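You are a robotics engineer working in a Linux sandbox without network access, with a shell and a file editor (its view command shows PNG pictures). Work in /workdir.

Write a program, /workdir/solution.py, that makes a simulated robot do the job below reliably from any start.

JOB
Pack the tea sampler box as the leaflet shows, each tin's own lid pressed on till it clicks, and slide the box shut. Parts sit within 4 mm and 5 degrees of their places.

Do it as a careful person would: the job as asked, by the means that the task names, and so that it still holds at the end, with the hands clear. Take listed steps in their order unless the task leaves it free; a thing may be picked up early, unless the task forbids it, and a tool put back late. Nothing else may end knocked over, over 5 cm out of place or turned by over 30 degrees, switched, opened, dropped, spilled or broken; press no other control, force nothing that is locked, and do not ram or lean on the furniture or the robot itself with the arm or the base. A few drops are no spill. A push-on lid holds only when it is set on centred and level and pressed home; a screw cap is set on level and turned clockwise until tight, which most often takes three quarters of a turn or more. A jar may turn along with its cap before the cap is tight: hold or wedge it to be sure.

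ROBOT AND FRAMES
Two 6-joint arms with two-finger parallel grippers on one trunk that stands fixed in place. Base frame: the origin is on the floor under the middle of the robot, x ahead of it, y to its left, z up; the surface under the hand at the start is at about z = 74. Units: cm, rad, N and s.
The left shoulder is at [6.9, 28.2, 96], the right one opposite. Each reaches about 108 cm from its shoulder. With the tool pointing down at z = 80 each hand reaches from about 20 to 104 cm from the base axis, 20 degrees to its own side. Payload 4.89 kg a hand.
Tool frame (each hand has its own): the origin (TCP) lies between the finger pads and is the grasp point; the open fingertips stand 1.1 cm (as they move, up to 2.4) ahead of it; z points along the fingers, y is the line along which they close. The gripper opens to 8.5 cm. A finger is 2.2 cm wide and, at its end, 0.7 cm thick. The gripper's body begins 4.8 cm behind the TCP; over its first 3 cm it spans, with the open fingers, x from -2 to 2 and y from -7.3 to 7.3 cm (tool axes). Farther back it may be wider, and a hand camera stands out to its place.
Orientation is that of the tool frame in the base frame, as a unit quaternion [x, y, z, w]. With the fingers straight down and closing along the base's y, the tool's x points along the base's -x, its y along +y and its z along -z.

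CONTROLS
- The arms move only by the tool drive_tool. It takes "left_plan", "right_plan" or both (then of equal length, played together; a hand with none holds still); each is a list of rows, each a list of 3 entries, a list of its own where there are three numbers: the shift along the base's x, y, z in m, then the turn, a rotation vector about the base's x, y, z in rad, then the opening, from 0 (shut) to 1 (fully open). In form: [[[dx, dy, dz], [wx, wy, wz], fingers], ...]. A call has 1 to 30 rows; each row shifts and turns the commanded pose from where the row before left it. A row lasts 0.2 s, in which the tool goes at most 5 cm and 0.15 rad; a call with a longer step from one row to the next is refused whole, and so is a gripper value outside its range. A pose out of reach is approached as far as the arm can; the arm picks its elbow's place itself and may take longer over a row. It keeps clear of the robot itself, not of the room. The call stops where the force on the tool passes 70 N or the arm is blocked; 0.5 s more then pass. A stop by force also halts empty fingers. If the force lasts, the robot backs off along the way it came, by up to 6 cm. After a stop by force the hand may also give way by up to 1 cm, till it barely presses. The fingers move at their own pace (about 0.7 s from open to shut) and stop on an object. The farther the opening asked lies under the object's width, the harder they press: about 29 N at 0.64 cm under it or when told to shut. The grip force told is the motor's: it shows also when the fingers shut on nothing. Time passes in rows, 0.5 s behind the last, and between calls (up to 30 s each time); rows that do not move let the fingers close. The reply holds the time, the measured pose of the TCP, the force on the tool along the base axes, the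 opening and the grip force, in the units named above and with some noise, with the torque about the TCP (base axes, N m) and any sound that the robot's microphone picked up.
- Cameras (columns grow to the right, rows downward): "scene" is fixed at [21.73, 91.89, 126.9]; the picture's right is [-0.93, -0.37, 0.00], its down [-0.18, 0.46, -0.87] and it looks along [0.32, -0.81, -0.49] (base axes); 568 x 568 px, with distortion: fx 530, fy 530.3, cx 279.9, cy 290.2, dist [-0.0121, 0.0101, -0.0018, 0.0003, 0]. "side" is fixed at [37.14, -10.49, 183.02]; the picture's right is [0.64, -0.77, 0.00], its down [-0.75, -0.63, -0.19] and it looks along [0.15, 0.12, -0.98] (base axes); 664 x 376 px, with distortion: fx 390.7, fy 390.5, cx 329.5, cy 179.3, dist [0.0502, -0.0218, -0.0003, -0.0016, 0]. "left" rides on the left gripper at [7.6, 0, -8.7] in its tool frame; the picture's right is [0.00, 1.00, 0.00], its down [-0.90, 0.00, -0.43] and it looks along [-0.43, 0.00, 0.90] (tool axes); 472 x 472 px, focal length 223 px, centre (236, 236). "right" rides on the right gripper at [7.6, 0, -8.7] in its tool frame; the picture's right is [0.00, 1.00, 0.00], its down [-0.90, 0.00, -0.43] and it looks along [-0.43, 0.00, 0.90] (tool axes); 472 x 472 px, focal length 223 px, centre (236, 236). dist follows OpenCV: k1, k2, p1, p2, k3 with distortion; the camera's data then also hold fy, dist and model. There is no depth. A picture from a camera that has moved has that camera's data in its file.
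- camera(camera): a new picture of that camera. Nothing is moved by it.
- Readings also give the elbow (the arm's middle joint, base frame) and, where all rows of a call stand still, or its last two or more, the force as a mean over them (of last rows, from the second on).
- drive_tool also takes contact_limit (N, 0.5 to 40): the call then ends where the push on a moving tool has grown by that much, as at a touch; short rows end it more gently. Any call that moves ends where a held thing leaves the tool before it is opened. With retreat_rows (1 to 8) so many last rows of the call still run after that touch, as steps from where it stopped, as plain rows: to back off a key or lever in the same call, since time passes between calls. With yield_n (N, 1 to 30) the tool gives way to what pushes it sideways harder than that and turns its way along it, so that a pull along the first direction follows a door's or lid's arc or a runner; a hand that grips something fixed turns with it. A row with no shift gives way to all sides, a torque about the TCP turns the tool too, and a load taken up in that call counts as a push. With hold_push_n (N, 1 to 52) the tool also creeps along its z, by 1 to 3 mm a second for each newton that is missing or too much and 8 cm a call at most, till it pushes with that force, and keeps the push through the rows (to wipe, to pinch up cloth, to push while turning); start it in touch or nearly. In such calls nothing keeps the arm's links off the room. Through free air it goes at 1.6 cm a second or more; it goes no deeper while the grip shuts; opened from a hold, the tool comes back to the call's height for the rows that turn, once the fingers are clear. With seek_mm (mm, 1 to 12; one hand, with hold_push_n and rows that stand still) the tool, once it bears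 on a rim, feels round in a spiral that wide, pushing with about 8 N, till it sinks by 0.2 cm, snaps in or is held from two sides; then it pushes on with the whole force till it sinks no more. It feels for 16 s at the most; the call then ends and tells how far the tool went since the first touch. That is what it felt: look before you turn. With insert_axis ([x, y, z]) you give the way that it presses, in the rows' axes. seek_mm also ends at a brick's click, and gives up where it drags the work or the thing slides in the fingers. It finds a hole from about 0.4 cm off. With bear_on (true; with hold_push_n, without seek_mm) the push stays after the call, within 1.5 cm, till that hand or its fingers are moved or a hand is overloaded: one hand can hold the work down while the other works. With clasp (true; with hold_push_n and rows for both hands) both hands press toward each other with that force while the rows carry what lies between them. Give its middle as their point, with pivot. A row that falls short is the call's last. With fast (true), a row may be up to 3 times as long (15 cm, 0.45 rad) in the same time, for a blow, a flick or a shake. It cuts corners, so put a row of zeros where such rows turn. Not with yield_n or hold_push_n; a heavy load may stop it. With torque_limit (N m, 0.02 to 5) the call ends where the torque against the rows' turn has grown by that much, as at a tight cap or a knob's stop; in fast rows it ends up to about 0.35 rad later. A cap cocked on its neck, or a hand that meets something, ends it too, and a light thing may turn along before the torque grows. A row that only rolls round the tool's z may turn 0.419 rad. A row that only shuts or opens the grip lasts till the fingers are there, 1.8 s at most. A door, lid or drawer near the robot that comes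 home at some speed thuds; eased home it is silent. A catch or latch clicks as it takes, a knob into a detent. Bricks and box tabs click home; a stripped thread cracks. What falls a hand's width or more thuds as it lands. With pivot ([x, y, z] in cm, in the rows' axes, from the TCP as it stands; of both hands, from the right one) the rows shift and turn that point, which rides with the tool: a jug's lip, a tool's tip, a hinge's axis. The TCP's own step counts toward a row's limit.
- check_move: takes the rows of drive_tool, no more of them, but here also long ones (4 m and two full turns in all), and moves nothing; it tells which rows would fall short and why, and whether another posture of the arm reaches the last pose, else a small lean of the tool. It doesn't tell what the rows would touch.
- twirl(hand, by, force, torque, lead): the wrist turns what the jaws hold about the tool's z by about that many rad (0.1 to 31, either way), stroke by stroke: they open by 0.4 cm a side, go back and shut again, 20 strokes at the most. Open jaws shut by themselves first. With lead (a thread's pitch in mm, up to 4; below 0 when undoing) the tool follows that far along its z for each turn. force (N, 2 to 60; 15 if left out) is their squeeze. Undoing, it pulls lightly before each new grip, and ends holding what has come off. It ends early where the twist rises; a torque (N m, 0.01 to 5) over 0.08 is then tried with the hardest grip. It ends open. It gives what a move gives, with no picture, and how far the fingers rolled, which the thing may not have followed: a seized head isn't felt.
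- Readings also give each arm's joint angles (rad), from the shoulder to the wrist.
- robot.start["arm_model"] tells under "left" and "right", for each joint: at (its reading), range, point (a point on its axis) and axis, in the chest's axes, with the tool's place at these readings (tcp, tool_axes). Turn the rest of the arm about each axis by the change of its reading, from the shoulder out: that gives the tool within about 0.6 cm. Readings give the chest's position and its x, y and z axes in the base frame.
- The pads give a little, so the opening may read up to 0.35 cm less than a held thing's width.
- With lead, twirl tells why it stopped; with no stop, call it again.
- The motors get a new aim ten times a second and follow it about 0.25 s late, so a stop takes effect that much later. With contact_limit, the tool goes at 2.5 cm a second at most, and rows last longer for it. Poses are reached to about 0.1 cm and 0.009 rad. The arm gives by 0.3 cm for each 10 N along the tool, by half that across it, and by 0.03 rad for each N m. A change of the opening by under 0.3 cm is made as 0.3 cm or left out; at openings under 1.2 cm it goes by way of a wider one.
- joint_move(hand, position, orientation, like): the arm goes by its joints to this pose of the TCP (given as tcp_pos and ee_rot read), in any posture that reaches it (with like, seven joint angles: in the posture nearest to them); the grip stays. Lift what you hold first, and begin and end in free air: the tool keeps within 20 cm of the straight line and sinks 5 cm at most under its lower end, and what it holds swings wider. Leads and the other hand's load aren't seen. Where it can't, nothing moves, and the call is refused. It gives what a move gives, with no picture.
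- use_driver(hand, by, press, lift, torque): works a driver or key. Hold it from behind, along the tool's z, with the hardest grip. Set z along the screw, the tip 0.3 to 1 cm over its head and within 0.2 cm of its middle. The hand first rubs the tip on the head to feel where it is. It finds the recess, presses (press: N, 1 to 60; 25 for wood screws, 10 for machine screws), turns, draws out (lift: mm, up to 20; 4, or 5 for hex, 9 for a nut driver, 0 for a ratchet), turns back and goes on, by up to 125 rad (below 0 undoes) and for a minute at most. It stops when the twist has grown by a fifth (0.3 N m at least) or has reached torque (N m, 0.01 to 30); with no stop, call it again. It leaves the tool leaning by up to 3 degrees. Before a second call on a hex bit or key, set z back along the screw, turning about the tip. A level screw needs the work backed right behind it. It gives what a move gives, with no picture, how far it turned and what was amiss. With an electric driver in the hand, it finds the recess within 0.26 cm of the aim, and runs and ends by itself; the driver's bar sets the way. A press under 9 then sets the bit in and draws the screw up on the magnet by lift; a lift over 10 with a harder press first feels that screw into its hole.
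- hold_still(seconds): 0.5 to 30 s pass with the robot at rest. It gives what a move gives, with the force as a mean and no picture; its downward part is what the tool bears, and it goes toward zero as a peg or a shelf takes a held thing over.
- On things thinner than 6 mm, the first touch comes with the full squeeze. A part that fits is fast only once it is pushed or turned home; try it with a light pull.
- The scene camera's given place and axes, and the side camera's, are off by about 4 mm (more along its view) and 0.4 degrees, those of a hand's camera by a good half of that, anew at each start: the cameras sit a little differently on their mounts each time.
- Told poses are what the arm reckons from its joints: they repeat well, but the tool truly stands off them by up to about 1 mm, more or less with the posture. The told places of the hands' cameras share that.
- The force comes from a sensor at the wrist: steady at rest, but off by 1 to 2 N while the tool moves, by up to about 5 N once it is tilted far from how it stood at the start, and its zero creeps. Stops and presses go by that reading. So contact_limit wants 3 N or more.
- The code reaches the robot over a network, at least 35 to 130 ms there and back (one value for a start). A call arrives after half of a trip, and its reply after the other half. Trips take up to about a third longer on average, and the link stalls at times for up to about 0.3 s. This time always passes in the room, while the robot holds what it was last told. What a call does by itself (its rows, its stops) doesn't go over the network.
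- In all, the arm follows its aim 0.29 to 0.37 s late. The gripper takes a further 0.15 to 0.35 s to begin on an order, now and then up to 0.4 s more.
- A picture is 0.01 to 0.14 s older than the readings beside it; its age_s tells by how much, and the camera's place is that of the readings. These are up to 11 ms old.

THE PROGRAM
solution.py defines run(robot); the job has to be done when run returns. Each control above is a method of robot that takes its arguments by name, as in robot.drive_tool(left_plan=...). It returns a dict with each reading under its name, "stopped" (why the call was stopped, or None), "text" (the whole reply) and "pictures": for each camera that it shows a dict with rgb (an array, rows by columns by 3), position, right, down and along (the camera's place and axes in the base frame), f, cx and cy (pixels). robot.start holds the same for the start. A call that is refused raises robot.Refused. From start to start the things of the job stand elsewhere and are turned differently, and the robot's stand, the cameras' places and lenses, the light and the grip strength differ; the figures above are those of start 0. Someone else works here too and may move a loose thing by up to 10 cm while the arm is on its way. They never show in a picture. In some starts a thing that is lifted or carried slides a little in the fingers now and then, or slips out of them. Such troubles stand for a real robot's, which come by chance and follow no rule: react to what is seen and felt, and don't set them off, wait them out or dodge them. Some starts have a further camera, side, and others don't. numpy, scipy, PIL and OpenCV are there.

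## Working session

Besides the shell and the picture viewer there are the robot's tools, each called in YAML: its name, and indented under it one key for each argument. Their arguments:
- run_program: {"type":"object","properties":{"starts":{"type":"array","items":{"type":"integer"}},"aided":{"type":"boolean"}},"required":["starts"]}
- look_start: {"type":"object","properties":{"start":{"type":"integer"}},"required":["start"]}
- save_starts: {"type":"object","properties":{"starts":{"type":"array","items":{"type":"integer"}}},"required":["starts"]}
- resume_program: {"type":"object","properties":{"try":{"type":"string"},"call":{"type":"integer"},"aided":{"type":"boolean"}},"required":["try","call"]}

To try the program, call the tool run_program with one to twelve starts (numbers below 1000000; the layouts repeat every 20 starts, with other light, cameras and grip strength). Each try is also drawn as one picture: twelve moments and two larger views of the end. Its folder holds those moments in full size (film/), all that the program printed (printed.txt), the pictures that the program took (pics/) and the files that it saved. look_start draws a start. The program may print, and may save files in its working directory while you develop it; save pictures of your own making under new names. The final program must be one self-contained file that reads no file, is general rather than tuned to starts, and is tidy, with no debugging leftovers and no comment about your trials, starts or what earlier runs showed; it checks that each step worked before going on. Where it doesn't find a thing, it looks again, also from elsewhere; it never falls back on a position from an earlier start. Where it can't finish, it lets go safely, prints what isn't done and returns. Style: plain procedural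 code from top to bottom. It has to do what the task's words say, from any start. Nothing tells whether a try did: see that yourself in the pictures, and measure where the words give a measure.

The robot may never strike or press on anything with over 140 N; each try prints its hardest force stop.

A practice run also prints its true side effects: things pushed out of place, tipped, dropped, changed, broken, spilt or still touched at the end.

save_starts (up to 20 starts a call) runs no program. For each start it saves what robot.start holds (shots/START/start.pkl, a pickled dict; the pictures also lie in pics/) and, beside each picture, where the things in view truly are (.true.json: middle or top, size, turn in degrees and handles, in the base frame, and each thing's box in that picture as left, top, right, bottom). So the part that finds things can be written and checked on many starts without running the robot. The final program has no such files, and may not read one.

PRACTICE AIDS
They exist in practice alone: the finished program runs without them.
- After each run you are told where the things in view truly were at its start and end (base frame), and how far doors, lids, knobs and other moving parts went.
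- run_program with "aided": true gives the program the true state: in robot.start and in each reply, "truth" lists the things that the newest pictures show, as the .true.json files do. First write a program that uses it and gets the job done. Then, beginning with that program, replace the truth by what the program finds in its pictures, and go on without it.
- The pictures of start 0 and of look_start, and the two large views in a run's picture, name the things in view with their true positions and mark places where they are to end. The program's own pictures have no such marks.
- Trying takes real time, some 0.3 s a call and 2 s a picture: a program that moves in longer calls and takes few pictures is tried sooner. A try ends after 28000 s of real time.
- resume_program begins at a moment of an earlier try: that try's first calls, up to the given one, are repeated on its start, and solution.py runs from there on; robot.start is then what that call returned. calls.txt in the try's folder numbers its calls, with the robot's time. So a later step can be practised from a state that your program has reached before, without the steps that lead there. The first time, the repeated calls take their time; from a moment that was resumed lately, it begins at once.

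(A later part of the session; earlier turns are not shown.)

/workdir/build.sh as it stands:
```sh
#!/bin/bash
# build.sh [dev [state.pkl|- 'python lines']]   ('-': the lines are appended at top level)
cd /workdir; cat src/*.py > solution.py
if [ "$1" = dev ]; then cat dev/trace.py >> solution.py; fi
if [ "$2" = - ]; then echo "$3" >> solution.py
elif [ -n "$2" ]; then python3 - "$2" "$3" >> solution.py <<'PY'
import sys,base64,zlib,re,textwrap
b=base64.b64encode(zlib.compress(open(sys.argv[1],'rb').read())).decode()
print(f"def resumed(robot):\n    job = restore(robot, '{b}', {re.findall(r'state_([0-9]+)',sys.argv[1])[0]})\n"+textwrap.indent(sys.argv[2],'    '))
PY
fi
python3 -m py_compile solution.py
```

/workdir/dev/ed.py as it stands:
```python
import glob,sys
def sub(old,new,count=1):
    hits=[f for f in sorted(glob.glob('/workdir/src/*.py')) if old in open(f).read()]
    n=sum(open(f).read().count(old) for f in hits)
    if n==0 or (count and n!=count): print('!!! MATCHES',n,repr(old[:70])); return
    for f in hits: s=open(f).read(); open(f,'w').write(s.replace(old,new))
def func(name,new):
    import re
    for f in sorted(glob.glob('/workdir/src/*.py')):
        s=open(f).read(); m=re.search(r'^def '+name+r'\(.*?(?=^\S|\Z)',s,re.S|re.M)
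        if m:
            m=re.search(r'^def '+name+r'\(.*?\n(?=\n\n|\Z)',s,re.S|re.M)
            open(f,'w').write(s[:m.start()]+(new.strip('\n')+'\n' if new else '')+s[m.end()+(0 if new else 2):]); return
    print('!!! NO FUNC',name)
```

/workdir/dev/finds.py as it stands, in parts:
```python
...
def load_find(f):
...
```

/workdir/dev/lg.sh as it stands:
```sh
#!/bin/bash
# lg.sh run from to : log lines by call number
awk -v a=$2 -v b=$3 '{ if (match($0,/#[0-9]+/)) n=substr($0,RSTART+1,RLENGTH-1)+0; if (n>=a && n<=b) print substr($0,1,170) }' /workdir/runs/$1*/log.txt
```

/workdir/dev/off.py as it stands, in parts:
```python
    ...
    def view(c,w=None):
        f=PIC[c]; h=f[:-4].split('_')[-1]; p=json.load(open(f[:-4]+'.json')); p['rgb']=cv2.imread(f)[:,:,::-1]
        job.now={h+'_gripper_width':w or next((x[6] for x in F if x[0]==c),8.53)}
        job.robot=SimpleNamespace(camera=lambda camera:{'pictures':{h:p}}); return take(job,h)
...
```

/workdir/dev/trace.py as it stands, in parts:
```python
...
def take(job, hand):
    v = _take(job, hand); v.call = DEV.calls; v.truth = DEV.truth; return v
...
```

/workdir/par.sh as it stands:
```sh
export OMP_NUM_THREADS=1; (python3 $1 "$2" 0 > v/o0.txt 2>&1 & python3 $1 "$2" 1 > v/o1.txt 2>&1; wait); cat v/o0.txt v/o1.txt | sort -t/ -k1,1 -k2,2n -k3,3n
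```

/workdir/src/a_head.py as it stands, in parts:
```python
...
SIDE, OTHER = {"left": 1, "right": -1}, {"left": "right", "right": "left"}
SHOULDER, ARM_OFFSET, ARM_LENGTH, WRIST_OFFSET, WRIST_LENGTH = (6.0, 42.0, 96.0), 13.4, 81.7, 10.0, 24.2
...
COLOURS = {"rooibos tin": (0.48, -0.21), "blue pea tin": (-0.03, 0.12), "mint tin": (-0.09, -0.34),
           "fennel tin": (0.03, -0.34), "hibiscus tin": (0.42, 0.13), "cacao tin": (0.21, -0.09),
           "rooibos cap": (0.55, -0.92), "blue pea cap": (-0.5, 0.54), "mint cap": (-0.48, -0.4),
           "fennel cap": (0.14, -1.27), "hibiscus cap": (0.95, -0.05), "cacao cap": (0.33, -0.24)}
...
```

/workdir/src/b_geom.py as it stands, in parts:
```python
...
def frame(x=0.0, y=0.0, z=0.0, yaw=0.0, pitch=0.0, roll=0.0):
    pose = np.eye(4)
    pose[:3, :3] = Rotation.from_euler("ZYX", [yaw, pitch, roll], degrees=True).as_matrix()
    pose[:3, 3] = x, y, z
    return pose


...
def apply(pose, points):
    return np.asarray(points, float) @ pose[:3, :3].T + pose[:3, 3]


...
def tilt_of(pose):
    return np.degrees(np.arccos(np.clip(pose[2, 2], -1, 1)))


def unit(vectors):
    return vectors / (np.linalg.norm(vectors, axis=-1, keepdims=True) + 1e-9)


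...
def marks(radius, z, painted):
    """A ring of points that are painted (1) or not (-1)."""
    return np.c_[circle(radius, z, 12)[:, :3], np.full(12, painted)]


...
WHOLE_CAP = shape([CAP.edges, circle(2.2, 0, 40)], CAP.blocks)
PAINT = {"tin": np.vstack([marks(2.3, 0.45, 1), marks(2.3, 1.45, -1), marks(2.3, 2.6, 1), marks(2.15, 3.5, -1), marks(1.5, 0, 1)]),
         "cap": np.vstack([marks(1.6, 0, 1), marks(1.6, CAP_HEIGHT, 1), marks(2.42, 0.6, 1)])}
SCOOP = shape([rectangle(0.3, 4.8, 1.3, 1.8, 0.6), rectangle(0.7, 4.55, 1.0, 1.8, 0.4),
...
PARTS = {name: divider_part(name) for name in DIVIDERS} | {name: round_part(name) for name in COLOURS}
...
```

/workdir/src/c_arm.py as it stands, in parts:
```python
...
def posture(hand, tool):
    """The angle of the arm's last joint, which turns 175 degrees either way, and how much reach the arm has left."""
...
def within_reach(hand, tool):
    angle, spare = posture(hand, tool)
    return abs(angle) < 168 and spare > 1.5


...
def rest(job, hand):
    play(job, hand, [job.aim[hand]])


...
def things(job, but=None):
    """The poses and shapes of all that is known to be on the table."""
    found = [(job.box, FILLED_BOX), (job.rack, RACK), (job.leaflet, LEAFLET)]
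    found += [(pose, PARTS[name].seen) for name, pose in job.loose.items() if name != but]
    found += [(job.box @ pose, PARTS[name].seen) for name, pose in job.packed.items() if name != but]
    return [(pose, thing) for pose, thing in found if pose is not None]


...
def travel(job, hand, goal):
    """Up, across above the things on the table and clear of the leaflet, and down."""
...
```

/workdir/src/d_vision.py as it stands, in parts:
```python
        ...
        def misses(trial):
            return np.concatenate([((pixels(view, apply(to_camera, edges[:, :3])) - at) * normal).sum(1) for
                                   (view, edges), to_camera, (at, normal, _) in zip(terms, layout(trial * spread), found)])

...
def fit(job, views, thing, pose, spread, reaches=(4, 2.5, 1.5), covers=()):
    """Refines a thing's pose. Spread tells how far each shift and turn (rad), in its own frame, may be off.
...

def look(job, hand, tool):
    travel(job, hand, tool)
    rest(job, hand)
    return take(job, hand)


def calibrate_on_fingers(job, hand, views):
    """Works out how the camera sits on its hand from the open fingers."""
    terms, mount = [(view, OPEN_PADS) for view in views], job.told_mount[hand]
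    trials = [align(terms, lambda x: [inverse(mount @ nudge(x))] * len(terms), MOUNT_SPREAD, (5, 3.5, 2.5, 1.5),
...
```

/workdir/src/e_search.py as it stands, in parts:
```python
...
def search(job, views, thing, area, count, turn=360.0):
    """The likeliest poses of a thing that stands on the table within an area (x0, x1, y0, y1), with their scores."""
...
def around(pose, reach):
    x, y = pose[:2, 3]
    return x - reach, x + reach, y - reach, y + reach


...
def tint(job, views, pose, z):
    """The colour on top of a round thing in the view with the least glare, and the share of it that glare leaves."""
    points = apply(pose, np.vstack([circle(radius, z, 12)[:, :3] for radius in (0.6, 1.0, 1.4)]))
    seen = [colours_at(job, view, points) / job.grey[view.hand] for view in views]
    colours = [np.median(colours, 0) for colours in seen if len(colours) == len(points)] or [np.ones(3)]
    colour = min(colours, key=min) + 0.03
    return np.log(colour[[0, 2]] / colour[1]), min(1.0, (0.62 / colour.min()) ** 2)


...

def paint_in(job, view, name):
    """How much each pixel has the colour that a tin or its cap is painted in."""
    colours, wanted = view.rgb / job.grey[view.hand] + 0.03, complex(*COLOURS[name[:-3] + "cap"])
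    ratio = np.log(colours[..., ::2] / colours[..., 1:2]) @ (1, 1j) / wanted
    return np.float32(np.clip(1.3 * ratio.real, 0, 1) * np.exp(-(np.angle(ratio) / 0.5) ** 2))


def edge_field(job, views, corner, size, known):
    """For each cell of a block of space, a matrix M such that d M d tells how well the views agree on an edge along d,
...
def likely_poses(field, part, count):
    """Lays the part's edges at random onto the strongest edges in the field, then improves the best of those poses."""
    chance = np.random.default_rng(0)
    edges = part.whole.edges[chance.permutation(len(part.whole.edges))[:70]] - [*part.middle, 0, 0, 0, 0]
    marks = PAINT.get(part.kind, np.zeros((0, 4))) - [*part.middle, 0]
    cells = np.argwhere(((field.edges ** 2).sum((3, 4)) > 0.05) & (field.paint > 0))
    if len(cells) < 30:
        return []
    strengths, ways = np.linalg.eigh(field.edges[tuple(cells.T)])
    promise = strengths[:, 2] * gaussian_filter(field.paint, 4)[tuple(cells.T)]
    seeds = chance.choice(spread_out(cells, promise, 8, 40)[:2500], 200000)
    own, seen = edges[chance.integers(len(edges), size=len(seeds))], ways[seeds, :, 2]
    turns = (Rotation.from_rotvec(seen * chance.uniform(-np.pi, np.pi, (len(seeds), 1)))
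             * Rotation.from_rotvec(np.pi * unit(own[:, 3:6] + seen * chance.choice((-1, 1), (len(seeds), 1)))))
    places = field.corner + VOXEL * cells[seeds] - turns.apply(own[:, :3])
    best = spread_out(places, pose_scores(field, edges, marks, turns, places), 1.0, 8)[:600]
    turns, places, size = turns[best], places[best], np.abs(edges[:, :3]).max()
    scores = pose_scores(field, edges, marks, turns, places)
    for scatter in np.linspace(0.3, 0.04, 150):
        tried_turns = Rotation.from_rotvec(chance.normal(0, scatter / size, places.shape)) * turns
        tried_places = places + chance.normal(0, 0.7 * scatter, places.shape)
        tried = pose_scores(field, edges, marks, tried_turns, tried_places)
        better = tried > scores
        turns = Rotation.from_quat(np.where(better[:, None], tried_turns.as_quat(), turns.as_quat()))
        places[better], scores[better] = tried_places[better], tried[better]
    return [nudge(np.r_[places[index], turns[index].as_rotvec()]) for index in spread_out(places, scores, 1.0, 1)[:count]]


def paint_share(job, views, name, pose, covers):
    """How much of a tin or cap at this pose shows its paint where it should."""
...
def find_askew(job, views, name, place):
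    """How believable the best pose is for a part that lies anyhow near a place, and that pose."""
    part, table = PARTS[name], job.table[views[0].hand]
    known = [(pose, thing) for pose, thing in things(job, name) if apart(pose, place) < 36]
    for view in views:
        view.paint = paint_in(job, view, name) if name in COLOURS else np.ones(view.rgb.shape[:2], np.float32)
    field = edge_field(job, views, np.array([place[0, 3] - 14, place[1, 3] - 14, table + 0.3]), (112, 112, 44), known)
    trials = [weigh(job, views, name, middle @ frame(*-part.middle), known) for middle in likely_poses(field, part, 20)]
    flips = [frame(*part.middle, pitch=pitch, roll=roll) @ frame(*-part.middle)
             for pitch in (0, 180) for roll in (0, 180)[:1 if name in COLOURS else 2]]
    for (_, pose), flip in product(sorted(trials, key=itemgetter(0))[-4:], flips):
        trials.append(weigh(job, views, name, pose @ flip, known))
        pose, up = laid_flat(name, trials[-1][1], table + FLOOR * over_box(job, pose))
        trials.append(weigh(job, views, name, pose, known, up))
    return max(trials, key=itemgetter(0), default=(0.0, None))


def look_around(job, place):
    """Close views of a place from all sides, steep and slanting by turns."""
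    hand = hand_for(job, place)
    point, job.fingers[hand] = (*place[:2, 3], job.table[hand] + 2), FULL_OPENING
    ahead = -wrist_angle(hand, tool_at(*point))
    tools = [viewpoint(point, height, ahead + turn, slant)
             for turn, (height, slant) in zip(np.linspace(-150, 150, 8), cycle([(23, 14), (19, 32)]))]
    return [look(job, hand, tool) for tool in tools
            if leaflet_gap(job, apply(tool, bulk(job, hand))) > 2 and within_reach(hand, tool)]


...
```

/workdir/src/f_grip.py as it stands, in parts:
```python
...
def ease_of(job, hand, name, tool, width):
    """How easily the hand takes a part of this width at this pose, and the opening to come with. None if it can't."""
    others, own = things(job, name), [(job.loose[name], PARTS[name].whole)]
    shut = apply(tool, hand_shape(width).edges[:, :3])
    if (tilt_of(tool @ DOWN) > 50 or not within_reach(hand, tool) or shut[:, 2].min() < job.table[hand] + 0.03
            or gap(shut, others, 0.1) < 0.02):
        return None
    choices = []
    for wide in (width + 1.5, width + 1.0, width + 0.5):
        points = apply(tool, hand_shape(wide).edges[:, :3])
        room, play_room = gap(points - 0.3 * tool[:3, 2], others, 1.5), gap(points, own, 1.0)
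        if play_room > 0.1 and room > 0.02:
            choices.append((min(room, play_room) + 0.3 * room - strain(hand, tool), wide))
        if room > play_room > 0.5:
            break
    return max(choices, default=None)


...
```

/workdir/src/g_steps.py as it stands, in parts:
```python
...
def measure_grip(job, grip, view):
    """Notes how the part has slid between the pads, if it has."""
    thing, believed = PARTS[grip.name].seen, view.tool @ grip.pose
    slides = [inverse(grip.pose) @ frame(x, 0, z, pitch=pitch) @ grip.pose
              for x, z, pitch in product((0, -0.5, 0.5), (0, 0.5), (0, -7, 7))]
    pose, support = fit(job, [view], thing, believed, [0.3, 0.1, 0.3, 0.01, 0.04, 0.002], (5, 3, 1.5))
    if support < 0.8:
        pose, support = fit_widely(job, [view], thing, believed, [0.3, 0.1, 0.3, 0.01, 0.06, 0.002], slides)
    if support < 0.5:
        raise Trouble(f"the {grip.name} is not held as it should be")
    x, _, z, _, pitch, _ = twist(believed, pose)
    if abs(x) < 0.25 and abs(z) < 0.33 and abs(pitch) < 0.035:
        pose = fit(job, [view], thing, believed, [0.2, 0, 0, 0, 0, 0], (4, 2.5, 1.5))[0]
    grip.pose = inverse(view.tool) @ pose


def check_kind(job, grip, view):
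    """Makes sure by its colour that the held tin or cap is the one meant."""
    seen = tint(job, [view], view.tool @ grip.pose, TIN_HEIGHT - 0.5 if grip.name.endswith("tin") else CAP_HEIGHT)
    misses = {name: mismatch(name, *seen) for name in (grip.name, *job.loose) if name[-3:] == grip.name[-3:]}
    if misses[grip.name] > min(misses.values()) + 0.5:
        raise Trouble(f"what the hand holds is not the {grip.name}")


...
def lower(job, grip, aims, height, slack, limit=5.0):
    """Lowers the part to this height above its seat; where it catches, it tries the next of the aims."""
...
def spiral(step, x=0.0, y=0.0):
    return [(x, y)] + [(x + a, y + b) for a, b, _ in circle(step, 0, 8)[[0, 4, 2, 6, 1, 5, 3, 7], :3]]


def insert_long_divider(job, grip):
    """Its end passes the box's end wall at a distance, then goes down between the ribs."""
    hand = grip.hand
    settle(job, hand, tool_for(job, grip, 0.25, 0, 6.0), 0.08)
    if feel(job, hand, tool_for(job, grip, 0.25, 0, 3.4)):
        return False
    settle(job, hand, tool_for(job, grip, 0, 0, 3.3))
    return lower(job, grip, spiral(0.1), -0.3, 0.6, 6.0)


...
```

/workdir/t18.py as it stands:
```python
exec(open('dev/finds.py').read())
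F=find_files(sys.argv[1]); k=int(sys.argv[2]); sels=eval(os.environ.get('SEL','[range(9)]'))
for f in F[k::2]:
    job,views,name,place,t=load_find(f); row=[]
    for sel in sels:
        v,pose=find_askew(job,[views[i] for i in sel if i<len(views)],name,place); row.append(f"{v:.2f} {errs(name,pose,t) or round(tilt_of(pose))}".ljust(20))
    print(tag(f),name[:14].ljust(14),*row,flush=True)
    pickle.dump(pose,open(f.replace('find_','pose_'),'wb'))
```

View /workdir/v/a.png

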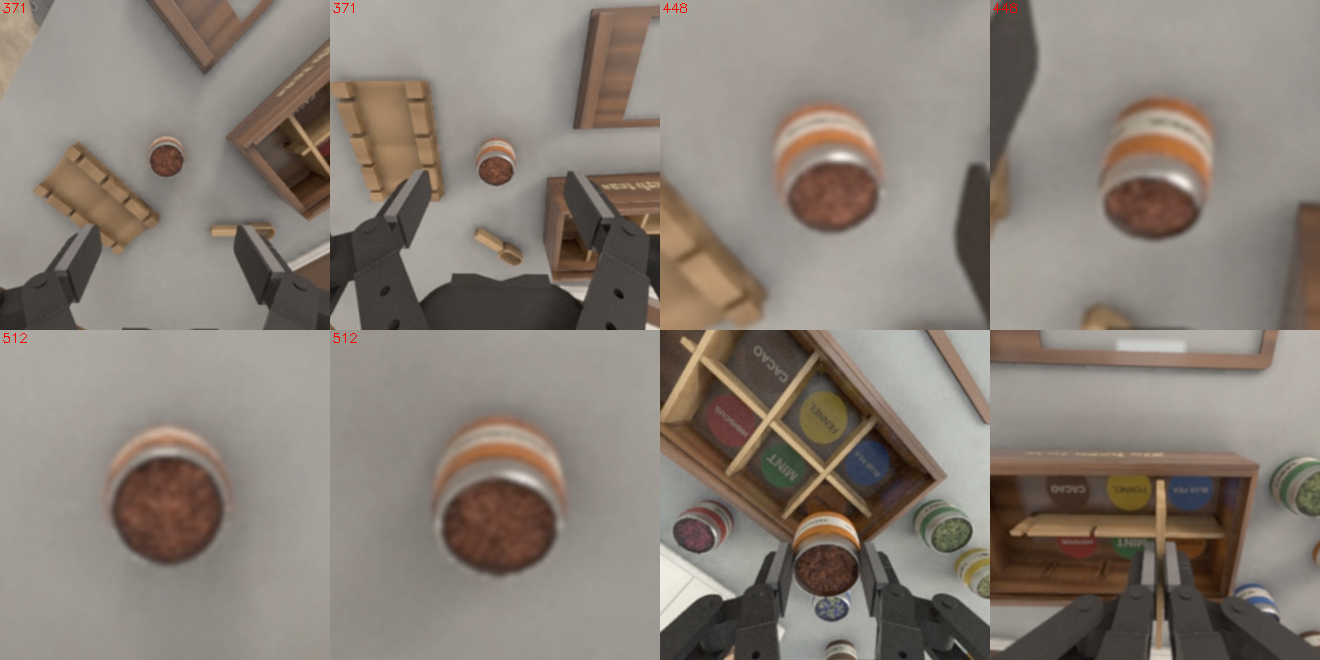

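```bash
cd /workdir; python3 - <<'E'
import glob,re,numpy as np,collections
D=collections.defaultdict(list)
for f in sorted(glob.glob('runs/01[35]*/log.txt')):
    last=None
    for l in open(f):
        m=re.match(r'\s+#(\d+) measure_grip (\w+) ([\d.]+) \[(.*)\]',l)
        if m and m[1]!=last:
            last=m[1]; v=np.array(m[4].split(),float); D[m[2]].append((f.split('/')[1][2:],m[1],float(m[3]),v[0],v[2],v[4]))
for k,L in D.items():
    a=np.array([x[2:] for x in L]); print(k,len(L),'median',np.median(a,0),'mad',np.median(abs(a-np.median(a,0)),0).round(2))
    print('   ',[(x[0].replace('_start','/'),x[1],*map(float,x[2:])) for x in L if abs(x[3])>.22 or abs(x[4])>.22 or abs(x[5])>1.8 or x[2]<.8][:14])
E
cat > t17.py <<'E'
exec(open('dev/finds.py').read())
for c in sys.argv[2].split(','):
    job,views,name,place,t=load_find(glob.glob(f'runs/{sys.argv[1]}*/find_{c}.pkl')[0])
    _w=weigh; L=[]
    def weigh(job,views,name,pose,known,up=None):
        v,p=_w(job,views,name,pose,known,up); L.append((v,p,up is not None,known)); return v,p
    find_askew(job,views,name,place); weigh(job,views,name,job.loose[name],L[0][3])
    for v,p,fl,known in sorted(L[:-1],key=lambda x:-x[0])[:5]+L[-1:]:
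        print(f'{v:.2f}',apply(p,PARTS[name].middle),round(tilt_of(p)),fl,round(fit(job,views,PARTS[name].whole,p,[0]*6,(1.5,),known)[1],2),name in COLOURS and round(paint_share(job,views,name,p,known),2))
    weigh=_w
E
python3 t17.py 015_start0 371
```

```text
LONG 5 median [ 0.94  0.04  0.   -0.82] mad [0.04 0.11 0.07 0.55]
    []
SHORT 18 median [ 1.    -0.045  0.07   0.535] mad [0.   0.06 0.06 0.31]
    [('3/2', '125', 1.0, -0.24, 0.08, 0.98), ('5/0', '82', 0.92, -0.25, 0.13, 3.89), ('5/3', '123', 0.96, -0.2, 0.07, 2.72)]
TIN 32 median [ 1.   -0.02  0.04 -0.12] mad [0.   0.03 0.03 0.56]
    []
CAP 39 median [ 0.86 -0.02  0.01  1.23] mad [0.11 0.02 0.03 1.26]
    [('3/4', '327', 0.97, 0.08, 0.0, -4.84), ('3/4', '411', 0.36, -0.25, -0.05, 1.12), ('3/4', '468', 0.75, -0.1, -0.11, 3.45), ('3/4', '500', 0.75, -0.02, 0.04, 3.04), ('3/4', '531', 0.67, -0.02, 0.05, 3.19), ('3/4', '615', 0.73, -0.15, -0.14, 3.43), ('3/4', '647', 0.73, -0.03, 0.0, 2.25), ('3/4', '682', 0.75, -0.01, 0.05, 2.13), ('3/4', '765', 0.75, -0.12, -0.15, 3.38), ('3/4', '797', 0.81, 0.01, 0.09, 3.22), ('3/4', '828', 0.8, -0.05, 0.02, 3.39), ('3/4', '911', 0.81, -0.12, -0.12, 3.4), ('3/4', '943', 0.77, -0.02, 0.02, 2.89), ('3/4', '974', 0.74, -0.02, 0.06, 2.7)]
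SCOOP 1 median [ 0.88  0.    0.04 -1.76] mad [0. 0. 0. 0.]
    []
0.18 [59.99   2.186 76.891] 180 True 0.28 0.49
0.16 [59.949  2.04  78.558] 156 False 0.27 0.52
0.11 [60.514 -1.564 77.145] 156 False 0.27 0.38
0.10 [65.166 -1.148 76.754] 149 False 0.26 0.44
0.09 [65.239 -1.33  76.905] 180 True 0.15 0.45
0.31 [ 53.1   -12.034  75.618] 0 False 0.74 0.11
```

```bash
cd /workdir; python3 - <<'E'
exec(open('dev/ed.py').read())
func("paint_in",'''
def paint_in(job, view, name):
    """How much each pixel has a colour of this tin or cap: that of the paint, which both share, or that of the tea."""
    colours = view.rgb / job.grey[view.hand] + 0.03
    hues = np.log(colours[..., ::2] / colours[..., 1:2]) @ (1, 1j)
    ratios = np.array([hues / complex(*COLOURS[key]) for key in (name, name[:-3] + "cap")])
    return np.float32(np.clip(1.3 * ratios.real, 0, 1) * np.exp(-(np.angle(ratios) / 0.5) ** 2)).max(0)
''')
sub('''PAINT = {"tin": np.vstack([marks(2.3, 0.45, 1), marks(2.3, 1.45, -1), marks(2.3, 2.6, 1), marks(2.15, 3.5, -1), marks(1.5, 0, 1)]),
''','''PAINT = {"tin": np.vstack([marks(1.5, 0, 1), marks(2.3, 0.45, 1), marks(2.3, 1.45, -1), marks(2.3, 2.6, 1),
                           marks(2.15, 3.5, -1), marks(1.1, 3.85, 1)]),
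''')
sub("gaussian_filter(field.paint, 4)[tuple(cells.T)]","np.minimum(gaussian_filter(field.paint, 4)[tuple(cells.T)], 0.25)")
sub('''    trials = [weigh(job, views, name, middle @ frame(*-part.middle), known) for middle in likely_poses(field, part, 20)]
''','''    poses = [middle @ frame(*-part.middle) for middle in likely_poses(field, part, 20)]
    poses += [pose for pose, _ in search(job, views, part.seen, around(place, 12), 4, 360.0 * (name not in COLOURS))]
    trials = [weigh(job, views, name, pose, known) for pose in poses]
''')
sub("if len(colours) == len(points)]","if len(colours) > 0.6 * len(points)]")
sub("if misses[grip.name] > min(misses.values()) + 0.5:","if seen[1] == 1.0 and misses[grip.name] > min(misses.values()) + 0.5:")
sub("own = things(job, name), [(job.loose[name], PARTS[name].whole)]","own = things(job, name), [(job.loose[name], PARTS[name].seen)]")
sub("return lower(job, grip, spiral(0.1), -0.3, 0.6, 6.0)","return lower(job, grip, spiral(0.1), -0.3, 1.2, 6.0)",2)
func("look",'''
def look(job, hand, tool):
    """Takes a picture from this pose, or from as near to it as the arm reaches."""
    while posture(hand, tool)[1] < 3.0:
        tool = frame(*unit(np.multiply(SHOULDER, (1, SIDE[hand], 1)) - tool[:3, 3])) @ tool
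    travel(job, hand, tool)
    rest(job, hand)
    return take(job, hand)
''')
sub("> 2 and within_reach(hand, tool)]","> 2]")
sub("""    return [look(job, hand, tool) for tool in tools
            if leaflet_gap""","""    return [look(job, hand, tool) for tool in tools if leaflet_gap""")
E
sed -i 's/pickle.dump(pose,open/0 and pickle.dump(pose,open/' t18.py
SEL='[[0,2,4,5,6,7,8]]' bash par.sh t18.py 014 | cut -c5- | grep "tin\|cap" | tr -s ' ' | paste - - - ; ls runs/015_start0/find* | wc -l;  bash par.sh t18.py 015_start0 | cut -c5- | tr -s ' ' | paste - - - 
```

```text
42/252 rooibos tin 0.57 (0.06, 0) 	42/290 blue pea tin 0.66 (0.12, 0) 	42/330 mint tin 0.37 (0.09, 0) 
42/369 fennel tin 0.42 (0.13, 0) 	42/409 hibiscus tin 0.69 (0.14, 0) 	42/449 cacao tin 0.44 (0.12, 0) 
42/488 rooibos cap 0.59 (0.09, 0) 	42/527 blue pea cap 0.57 0 	42/565 mint cap 0.58 (0.09, 1) 
42/605 fennel cap 0.53 20 	42/644 hibiscus cap 0.12 (0.63, -18) 	42/683 cacao cap 0.24 90 
45/253 rooibos tin 0.66 (0.17, 0) 	45/291 blue pea tin 0.70 (0.15, 0) 	45/331 mint tin 0.58 (0.09, 0) 
45/369 fennel tin 0.70 (0.13, 0) 	45/409 hibiscus tin 0.57 (0.17, 0) 	45/447 cacao tin 0.64 (0.14, 0) 
45/488 rooibos cap 0.60 (0.1, 0) 	45/528 blue pea cap 0.48 180 	45/566 mint cap 0.63 (0.12, 1) 
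45/604 fennel cap 0.59 141 	45/643 hibiscus cap 0.56 (0.08, 2) 	45/682 cacao cap 0.38 110 
26
0/240 first short di 0.70 0 	0/371 rooibos tin 0.60 0 	0/396 rooibos tin 0.58 0 
0/423 rooibos tin 0.58 0 	0/448 rooibos tin 0.59 0 	0/512 rooibos tin 0.61 0 
0/571 rooibos tin 0.54 0 	0/596 rooibos tin 0.54 0 	0/623 rooibos tin 0.60 0 
0/639 rooibos tin 0.50 0 	0/664 rooibos tin 0.46 0 	0/691 rooibos tin 0.45 0 
0/718 rooibos tin 0.13 180 	0/743 rooibos tin -0.09 180 	0/768 rooibos tin 0.23 180 
0/795 rooibos tin -0.04 180 	0/820 rooibos tin 0.20 180 	0/845 rooibos tin -0.00 66 
0/870 rooibos tin -0.04 180 	0/897 rooibos tin -0.25 180 	0/922 rooibos tin -0.22 90 
0/949 rooibos tin 0.08 157 	0/974 rooibos tin 0.19 180 	0/999 rooibos tin 0.07 180 
0/1026 rooibos tin -0.14 90 	0/1051 rooibos tin 0.13 180 	
```

```bash
cd /workdir; python3 - <<'E'
exec(open('dev/ed.py').read())
sub("if abs(x) < 0.25 and abs(z) < 0.33 and abs(pitch) < 0.035:","if abs(x) < 0.3 and abs(z) < 0.33 and abs(pitch) * thing.blocks.max() < 0.4:")
E
./build.sh dev; rm runs/015_start0/find_[6-9]* runs/015_start0/find_1*; df -h /workdir | tail -1
```

```text
/dev/vda        252G  3.0G   79G   4% /
```

run_program:
  starts: [0,3,4,1]

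```text
start 0: the program ran to its end; ended at 763 s after 480 calls; force stops 0; side effects: none; picture: runs/016_start0/film.png
truly, at the start (base frame, cm): sampler box middle [62.8, 6.7, 77.1], turned -89.0 degrees; long divider middle [57.3, -24.5, 76.4], turned -92.0 degrees; short divider middle [45.3, -23.9, 76.4], turned -92.0 degrees; short divider middle [49.3, -24.1, 76.4], turned -92.0 degrees; short divider middle [53.3, -24.2, 76.4], turned -92.0 degrees; rooibos tin middle [66.4, 31.2, 75.9], turned -167.0 degrees; mint tin middle [58.8, 24.6, 75.9], turned 95.0 degrees; hibiscus tin middle [76.0, 7.2, 75.9], turned 117.0 degrees; blue pea tin middle [73.5, 23.3, 75.9], turned -38.0 degrees; fennel tin middle [58.8, 33.3, 75.9], turned -58.0 degrees; cacao tin middle [81.4, 33.3, 75.9], turned -127.0 degrees; caddy scoop middle [69.8, -12.2, 74.9], turned 135.0 degrees; sliding lid middle [44.1, 8.8, 74.9], turned -90.0 degrees; rooibos lid middle [76.7, 43.8, 74.6], turned 2.0 degrees; mint lid middle [41.2, 31.0, 74.6], turned 12.0 degrees; hibiscus lid middle [46.0, 50.3, 74.6], turned 15.0 degrees
truly, at the end (base frame, cm): sampler box middle [62.8, 7.1, 77.1], turned -89.0 degrees; long divider middle [62.8, 8.8, 76.4], turned -89.0 degrees; short divider middle [62.9, 0.8, 76.4], turned -179.0 degrees; short divider middle [62.8, 6.6, 76.4], turned -179.0 degrees; short divider middle [62.7, 12.4, 76.4], turned -179.0 degrees; rooibos tin middle [65.7, 15.3, 76.5], turned -126.0 degrees; mint tin middle [65.8, 9.5, 76.5], turned 99.0 degrees; hibiscus tin middle [65.9, 3.6, 76.5], turned 118.0 degrees; blue pea tin middle [60.0, 15.3, 76.5], turned -80.0 degrees; fennel tin middle [60.0, 9.6, 76.5], turned -59.0 degrees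; cacao tin middle [60.2, 3.6, 76.5], turned -170.0 degrees; caddy scoop middle [63.0, -2.2, 75.5], turned -89.0 degrees; sliding lid middle [62.8, 6.9, 80.1], turned -89.0 degrees; rooibos lid middle [65.7, 15.3, 78.2], turned 46.0 degrees; mint lid middle [65.8, 9.5, 78.2], turned 4.0 degrees; hibiscus lid middle [65.9, 3.6, 78.2], turned 17.0 degrees
Trying again: the cacao tin slipped out of the fingers.
The box is packed and shut.
calls 480 clock 762.7

start 3: the program ran to its end; ended at 702 s after 424 calls; force stops 0; side effects: none; picture: runs/016_start3/film.png
truly, at the start (base frame, cm): sampler box middle [55.8, -9.6, 77.1], turned -88.0 degrees; long divider middle [50.2, -41.7, 76.4], turned -106.0 degrees; short divider middle [38.7, -38.3, 76.4], turned -106.0 degrees; short divider middle [42.6, -39.4, 76.4], turned -106.0 degrees; short divider middle [46.4, -40.5, 76.4], turned -106.0 degrees; rooibos tin middle [41.6, 40.3, 75.9], turned 97.0 degrees; mint tin middle [54.5, 27.0, 75.9], turned -78.0 degrees; hibiscus tin middle [61.7, 13.5, 75.9], turned -80.0 degrees; blue pea tin middle [57.1, 41.0, 75.9], turned -57.0 degrees; fennel tin middle [68.3, -4.9, 75.9], turned -20.0 degrees; cacao tin middle [69.9, 6.9, 75.9], turned -33.0 degrees; caddy scoop middle [67.9, -39.4, 74.9], turned 31.0 degrees; sliding lid middle [38.4, -8.3, 74.9], turned -87.0 degrees; rooibos lid middle [46.0, 29.4, 74.6], turned -136.0 degrees; mint lid middle [36.1, 11.1, 74.6], turned 160.0 degrees; hibiscus lid middle [53.6, 7.5, 74.6], turned 33.0 degrees
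truly, at the end (base frame, cm): sampler box middle [55.8, -9.3, 77.1], turned -88.0 degrees; long divider middle [55.7, -7.6, 76.4], turned -88.0 degrees; short divider middle [56.0, -15.6, 76.4], turned 2.0 degrees; short divider middle [55.8, -9.8, 76.4], turned 2.0 degrees; short divider middle [55.6, -4.0, 76.4], turned 2.0 degrees; rooibos tin middle [58.4, -0.9, 76.5], turned 144.0 degrees; mint tin middle [58.6, -6.7, 76.5], turned -78.0 degrees; hibiscus tin middle [58.9, -12.7, 76.5], turned -78.0 degrees; blue pea tin middle [52.7, -1.3, 76.5], turned -99.0 degrees; fennel tin middle [52.9, -7.1, 76.5], turned -19.0 degrees; cacao tin middle [53.1, -12.9, 76.5], turned -30.0 degrees; caddy scoop middle [56.2, -18.7, 75.5], turned -88.0 degrees; sliding lid middle [55.8, -9.5, 80.1], turned -88.0 degrees; rooibos lid middle [58.4, -0.9, 78.2], turned -93.0 degrees; mint lid middle [58.6, -6.7, 78.2], turned 161.0 degrees; hibiscus lid middle [58.9, -12.7, 78.2], turned 128.0 degrees
The box is packed and shut.
calls 424 clock 702.2

start 4: the program ran to its end; ended at 685 s after 431 calls; force stops 0; side effects: none; picture: runs/016_start4/film.png
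truly, at the start (base frame, cm): sampler box middle [63.6, -4.2, 77.1], turned 84.0 degrees; long divider middle [52.4, -38.8, 76.4], turned -117.0 degrees; short divider middle [41.8, -33.2, 76.4], turned -117.0 degrees; short divider middle [45.3, -35.0, 76.4], turned -117.0 degrees; short divider middle [48.9, -36.9, 76.4], turned -117.0 degrees; rooibos tin middle [63.3, 28.2, 75.9], turned 61.0 degrees; mint tin middle [67.2, 12.7, 75.9], turned 20.0 degrees; hibiscus tin middle [75.9, -10.6, 75.9], turned 0.0 degrees; blue pea tin middle [51.5, 8.0, 75.9], turned -118.0 degrees; fennel tin middle [80.3, 32.9, 75.9], turned 105.0 degrees; cacao tin middle [55.6, 36.3, 75.9], turned 132.0 degrees; caddy scoop middle [66.8, -25.0, 74.9], turned -166.0 degrees; sliding lid middle [44.5, -11.5, 74.9], turned -102.0 degrees; rooibos lid middle [50.4, 25.7, 74.6], turned -92.0 degrees; mint lid middle [43.7, 12.3, 74.6], turned -97.0 degrees; hibiscus lid middle [40.7, 19.5, 74.6], turned 4.0 degrees
truly, at the end (base frame, cm): sampler box middle [63.4, -4.7, 77.1], turned 83.0 degrees; long divider middle [63.1, -6.4, 76.4], turned 83.0 degrees; short divider middle [64.1, 1.5, 76.4], turned 173.0 degrees; short divider middle [63.4, -4.3, 76.4], turned 173.0 degrees; short divider middle [62.7, -10.0, 76.4], turned 173.0 degrees; rooibos tin middle [59.3, -12.6, 76.5], turned 96.0 degrees; mint tin middle [60.2, -6.8, 76.5], turned 103.0 degrees; hibiscus tin middle [60.9, -1.1, 76.5], turned -6.0 degrees; blue pea tin middle [65.3, -13.2, 76.5], turned -167.0 degrees; fennel tin middle [66.0, -7.5, 76.5], turned 97.0 degrees; cacao tin middle [66.7, -1.8, 76.5], turned 127.0 degrees; caddy scoop middle [64.5, 4.5, 75.5], turned 83.0 degrees; sliding lid middle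 [63.3, -4.6, 80.1], turned 83.0 degrees; rooibos lid middle [59.3, -12.6, 78.2], turned -58.0 degrees; mint lid middle [60.2, -6.8, 78.2], turned -14.0 degrees; hibiscus lid middle [60.9, -1.1, 78.2], turned -4.0 degrees
The box is packed and shut.
calls 431 clock 684.9

start 1: the program ran to its end; ended at 1206 s after 723 calls; force stops 0; side effects: none; picture: runs/016_start1/film.png
truly, at the start (base frame, cm): sampler box middle [73.3, -10.3, 77.1], turned -14.0 degrees; long divider middle [66.0, -30.6, 76.4], turned -75.0 degrees; short divider middle [54.4, -33.6, 76.4], turned -75.0 degrees; short divider middle [58.3, -32.6, 76.4], turned -75.0 degrees; short divider middle [62.1, -31.5, 76.4], turned -75.0 degrees; rooibos tin middle [78.6, 4.5, 75.9], turned -28.0 degrees; mint tin middle [71.1, 37.4, 75.9], turned 148.0 degrees; hibiscus tin middle [68.6, 5.1, 75.9], turned 153.0 degrees; blue pea tin middle [93.9, 21.8, 75.9], turned 131.0 degrees; fennel tin middle [61.7, 26.0, 75.9], turned -144.0 degrees; cacao tin middle [83.5, 16.7, 75.9], turned -36.0 degrees; caddy scoop middle [81.0, -29.1, 74.9], turned -94.0 degrees; sliding lid middle [50.3, -8.0, 74.9], turned -85.0 degrees; rooibos lid middle [49.9, 24.6, 74.6], turned 159.0 degrees; mint lid middle [75.9, 23.3, 74.6], turned -90.0 degrees; hibiscus lid middle [46.1, 15.1, 74.6], turned -159.0 degrees
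truly, at the end (base frame, cm): sampler box middle [72.9, -9.3, 77.1], turned -16.0 degrees; long divider middle [71.3, -8.8, 76.4], turned -16.0 degrees; short divider middle [79.0, -11.1, 76.4], turned 74.0 degrees; short divider middle [73.4, -9.4, 76.4], turned 74.0 degrees; short divider middle [67.8, -7.8, 76.4], turned 74.0 degrees; rooibos tin middle [65.6, -3.9, 76.5], turned 56.0 degrees; mint tin middle [71.3, -5.7, 76.5], turned 42.0 degrees; hibiscus tin middle [77.2, -7.4, 76.5], turned 44.0 degrees; blue pea tin middle [64.0, -9.5, 76.5], turned -16.0 degrees; fennel tin middle [69.4, -11.4, 76.5], turned 108.0 degrees; cacao tin middle [75.5, -13.2, 76.5], turned -146.0 degrees; caddy scoop middle [82.1, -12.1, 75.5], turned -17.0 degrees; sliding lid middle [73.2, -9.4, 80.1], turned -15.0 degrees; rooibos lid middle [65.6, -3.9, 78.2], turned 96.0 degrees; mint lid middle [71.3, -5.7, 78.2], turned 162.0 degrees; hibiscus lid middle [77.2, -7.4, 78.2], turned 93.0 degrees
Trying again: the blue pea tin does not sit right.
Trying again: the mint tin does not sit right.
Trying again: the hibiscus tin does not sit right.
Trying again: the cacao tin does not sit right.
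Trying again: the scoop is not where it was.
The box is packed and shut.
calls 723 clock 1205.8
```

```bash
cd /workdir; for s in 0 3 4 1; do echo "-- $s"; grep -h "look_over" runs/016_start$s/log.txt | awk '{printf "%s %s ", $3,$4; for(i=5;i<=NF;i++) printf "%s ",$i; print ""}' | tr -d '[]' | awk '{printf "%s(%.2f %.2f %.2f %.2f) ", substr($1,1,2),$2,$3,$4,$5} END{print ""}'; done; grep "^#" runs/016_start1/log.txt | tail -12; dev/lg.sh 016_start1 160 200
```

```text
-- 0
LO(0.94 0.00 -0.03 0.02) SH(0.96 0.00 0.01 0.07) SH(0.98 0.00 0.00 0.07) SH(1.00 -0.00 0.00 0.07) TI(0.97 -0.06 0.06 -0.17) TI(1.00 0.12 0.06 -0.18) TI(1.00 0.07 -0.03 -0.12) TI(0.97 0.06 -0.07 -0.12) TI(0.97 0.08 -0.12 -0.16) TI(1.00 0.12 -0.02 -0.17) CA(0.87 -0.12 0.05 -0.12) CA(0.81 0.22 0.10 -0.24) CA(0.87 0.16 -0.05 -0.12) CA(0.90 0.18 -0.08 -0.17) CA(0.82 0.13 -0.13 -0.13) CA(0.87 0.24 -0.01 -0.16) SC(0.91 0.06 0.01 -0.01) SL(0.85 0.01 -0.10 0.15) 
-- 3
LO(0.99 0.00 0.01 -0.01) SH(1.00 -0.00 0.00 0.05) SH(0.98 0.00 0.01 0.04) SH(1.00 0.00 -0.00 0.05) TI(1.00 -0.04 0.11 -0.05) TI(1.00 0.05 0.02 -0.03) TI(1.00 -0.01 -0.01 -0.01) TI(1.00 0.06 0.03 -0.00) TI(1.00 0.03 -0.01 -0.01) TI(1.00 0.05 0.04 -0.06) CA(0.90 -0.09 0.06 -0.15) CA(0.77 0.17 0.03 -0.17) CA(0.91 0.08 -0.01 -0.12) CA(0.94 0.14 0.01 -0.13) CA(0.92 0.13 -0.04 -0.16) CA(0.86 0.17 0.03 -0.10) SC(0.94 -0.02 0.01 0.04) SL(0.77 -0.01 0.03 -0.11) 
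-- 4
LO(0.99 0.00 0.01 -0.08) SH(1.00 0.00 -0.06 0.02) SH(1.00 -0.00 -0.04 -0.01) SH(1.00 0.00 0.01 0.01) TI(0.97 -0.05 0.03 -0.08) TI(1.00 0.04 0.01 -0.09) TI(1.00 0.02 -0.03 -0.07) TI(1.00 -0.01 0.01 -0.07) TI(1.00 -0.02 -0.04 -0.07) TI(1.00 -0.00 -0.05 -0.06) CA(0.80 0.09 0.03 -0.26) CA(0.90 -0.05 -0.03 -0.20) CA(0.90 0.10 -0.00 -0.23) CA(0.90 0.13 0.01 -0.20) CA(0.92 0.04 -0.04 -0.21) CA(0.87 0.08 -0.05 -0.22) SC(0.78 -0.04 -0.01 -0.07) SL(0.72 -0.22 0.07 -0.17) 
-- 1
LO(1.00 0.00 -0.01 -0.04) SH(1.00 0.00 0.03 -0.09) SH(1.00 0.00 0.03 0.07) SH(1.00 0.00 0.01 -0.03) TI(0.97 -0.11 0.09 -0.05) TI(1.00 -0.03 0.05 -0.36) TI(0.97 0.10 -0.00 -0.34) TI(0.93 0.08 -0.05 -0.24) TI(1.00 0.09 -0.02 -0.34) TI(1.00 0.02 -0.01 -0.31) CA(0.72 -0.22 0.02 0.23) CA(0.85 0.20 0.11 -0.17) CA(0.88 0.16 -0.12 -0.15) CA(0.83 0.16 -0.07 -0.14) CA(0.92 0.12 -0.07 -0.17) CA(0.80 -0.00 -0.06 -0.13) SC(0.75 -0.06 0.14 -0.06) SL(0.68 -0.24 -0.00 -0.16) 
#482 t=795 pack ['mint cap']
#504 t=831 pack ['fennel cap']
#529 t=873 pack ['hibiscus cap']
#550 t=910 pack ['cacao cap']
#572 t=947 pack ['scoop']
#575 t=955 relocate ['scoop']
#575 t=955 survey []
#658 t=1084 shut_box []
#658 t=1084 turn_box [-55]
#670 t=1106 pack ['sliding lid']
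#676 t=1115 insert_lid []
#701 t=1167 turn_box [55]
  #162 l lim 5.0 box[11.42 35.75  5.06] F[0.9 0.3 0.1] w5.85  
  #163 l fingers 3.55 -> 4.25 grip 21.9
  #166 measure_grip TIN 1.00 [-0.04  0.   -0.11  0.01 -0.7   0.  ]
  #166 measure_grip TIN 0.88 [-0.03  0.    0.    0.   -0.    0.  ]
  kind blue pea tin {'rooi': 2.92, 'blue': 0.64, 'mint': 2.47, 'fenn': 2.5, 'hibi': 2.02, 'caca': 1.83} 1.0
  #166 refind_box FILLED_BOX 0.98 [-0.07 -0.06  0.    0.    0.    0.22]
  #169 l lim 4.0 box[-7.66 -2.33  6.53] F[ 0.3  1.3 -0.4] w4.25  
  #174 refind_box FILLED_BOX 0.98 [ 0.02 -0.01  0.    0.    0.    0.01]
  #174 look_over TIN 1.00 [-0.03  0.05 -0.36  0.08 -0.8   0.  ]
#174 t=284 relocate ['blue pea tin']
#174 t=284 survey []
  box [ 73.37 -10.17  73.94] -14.1 lost {'blue pea tin'}
```

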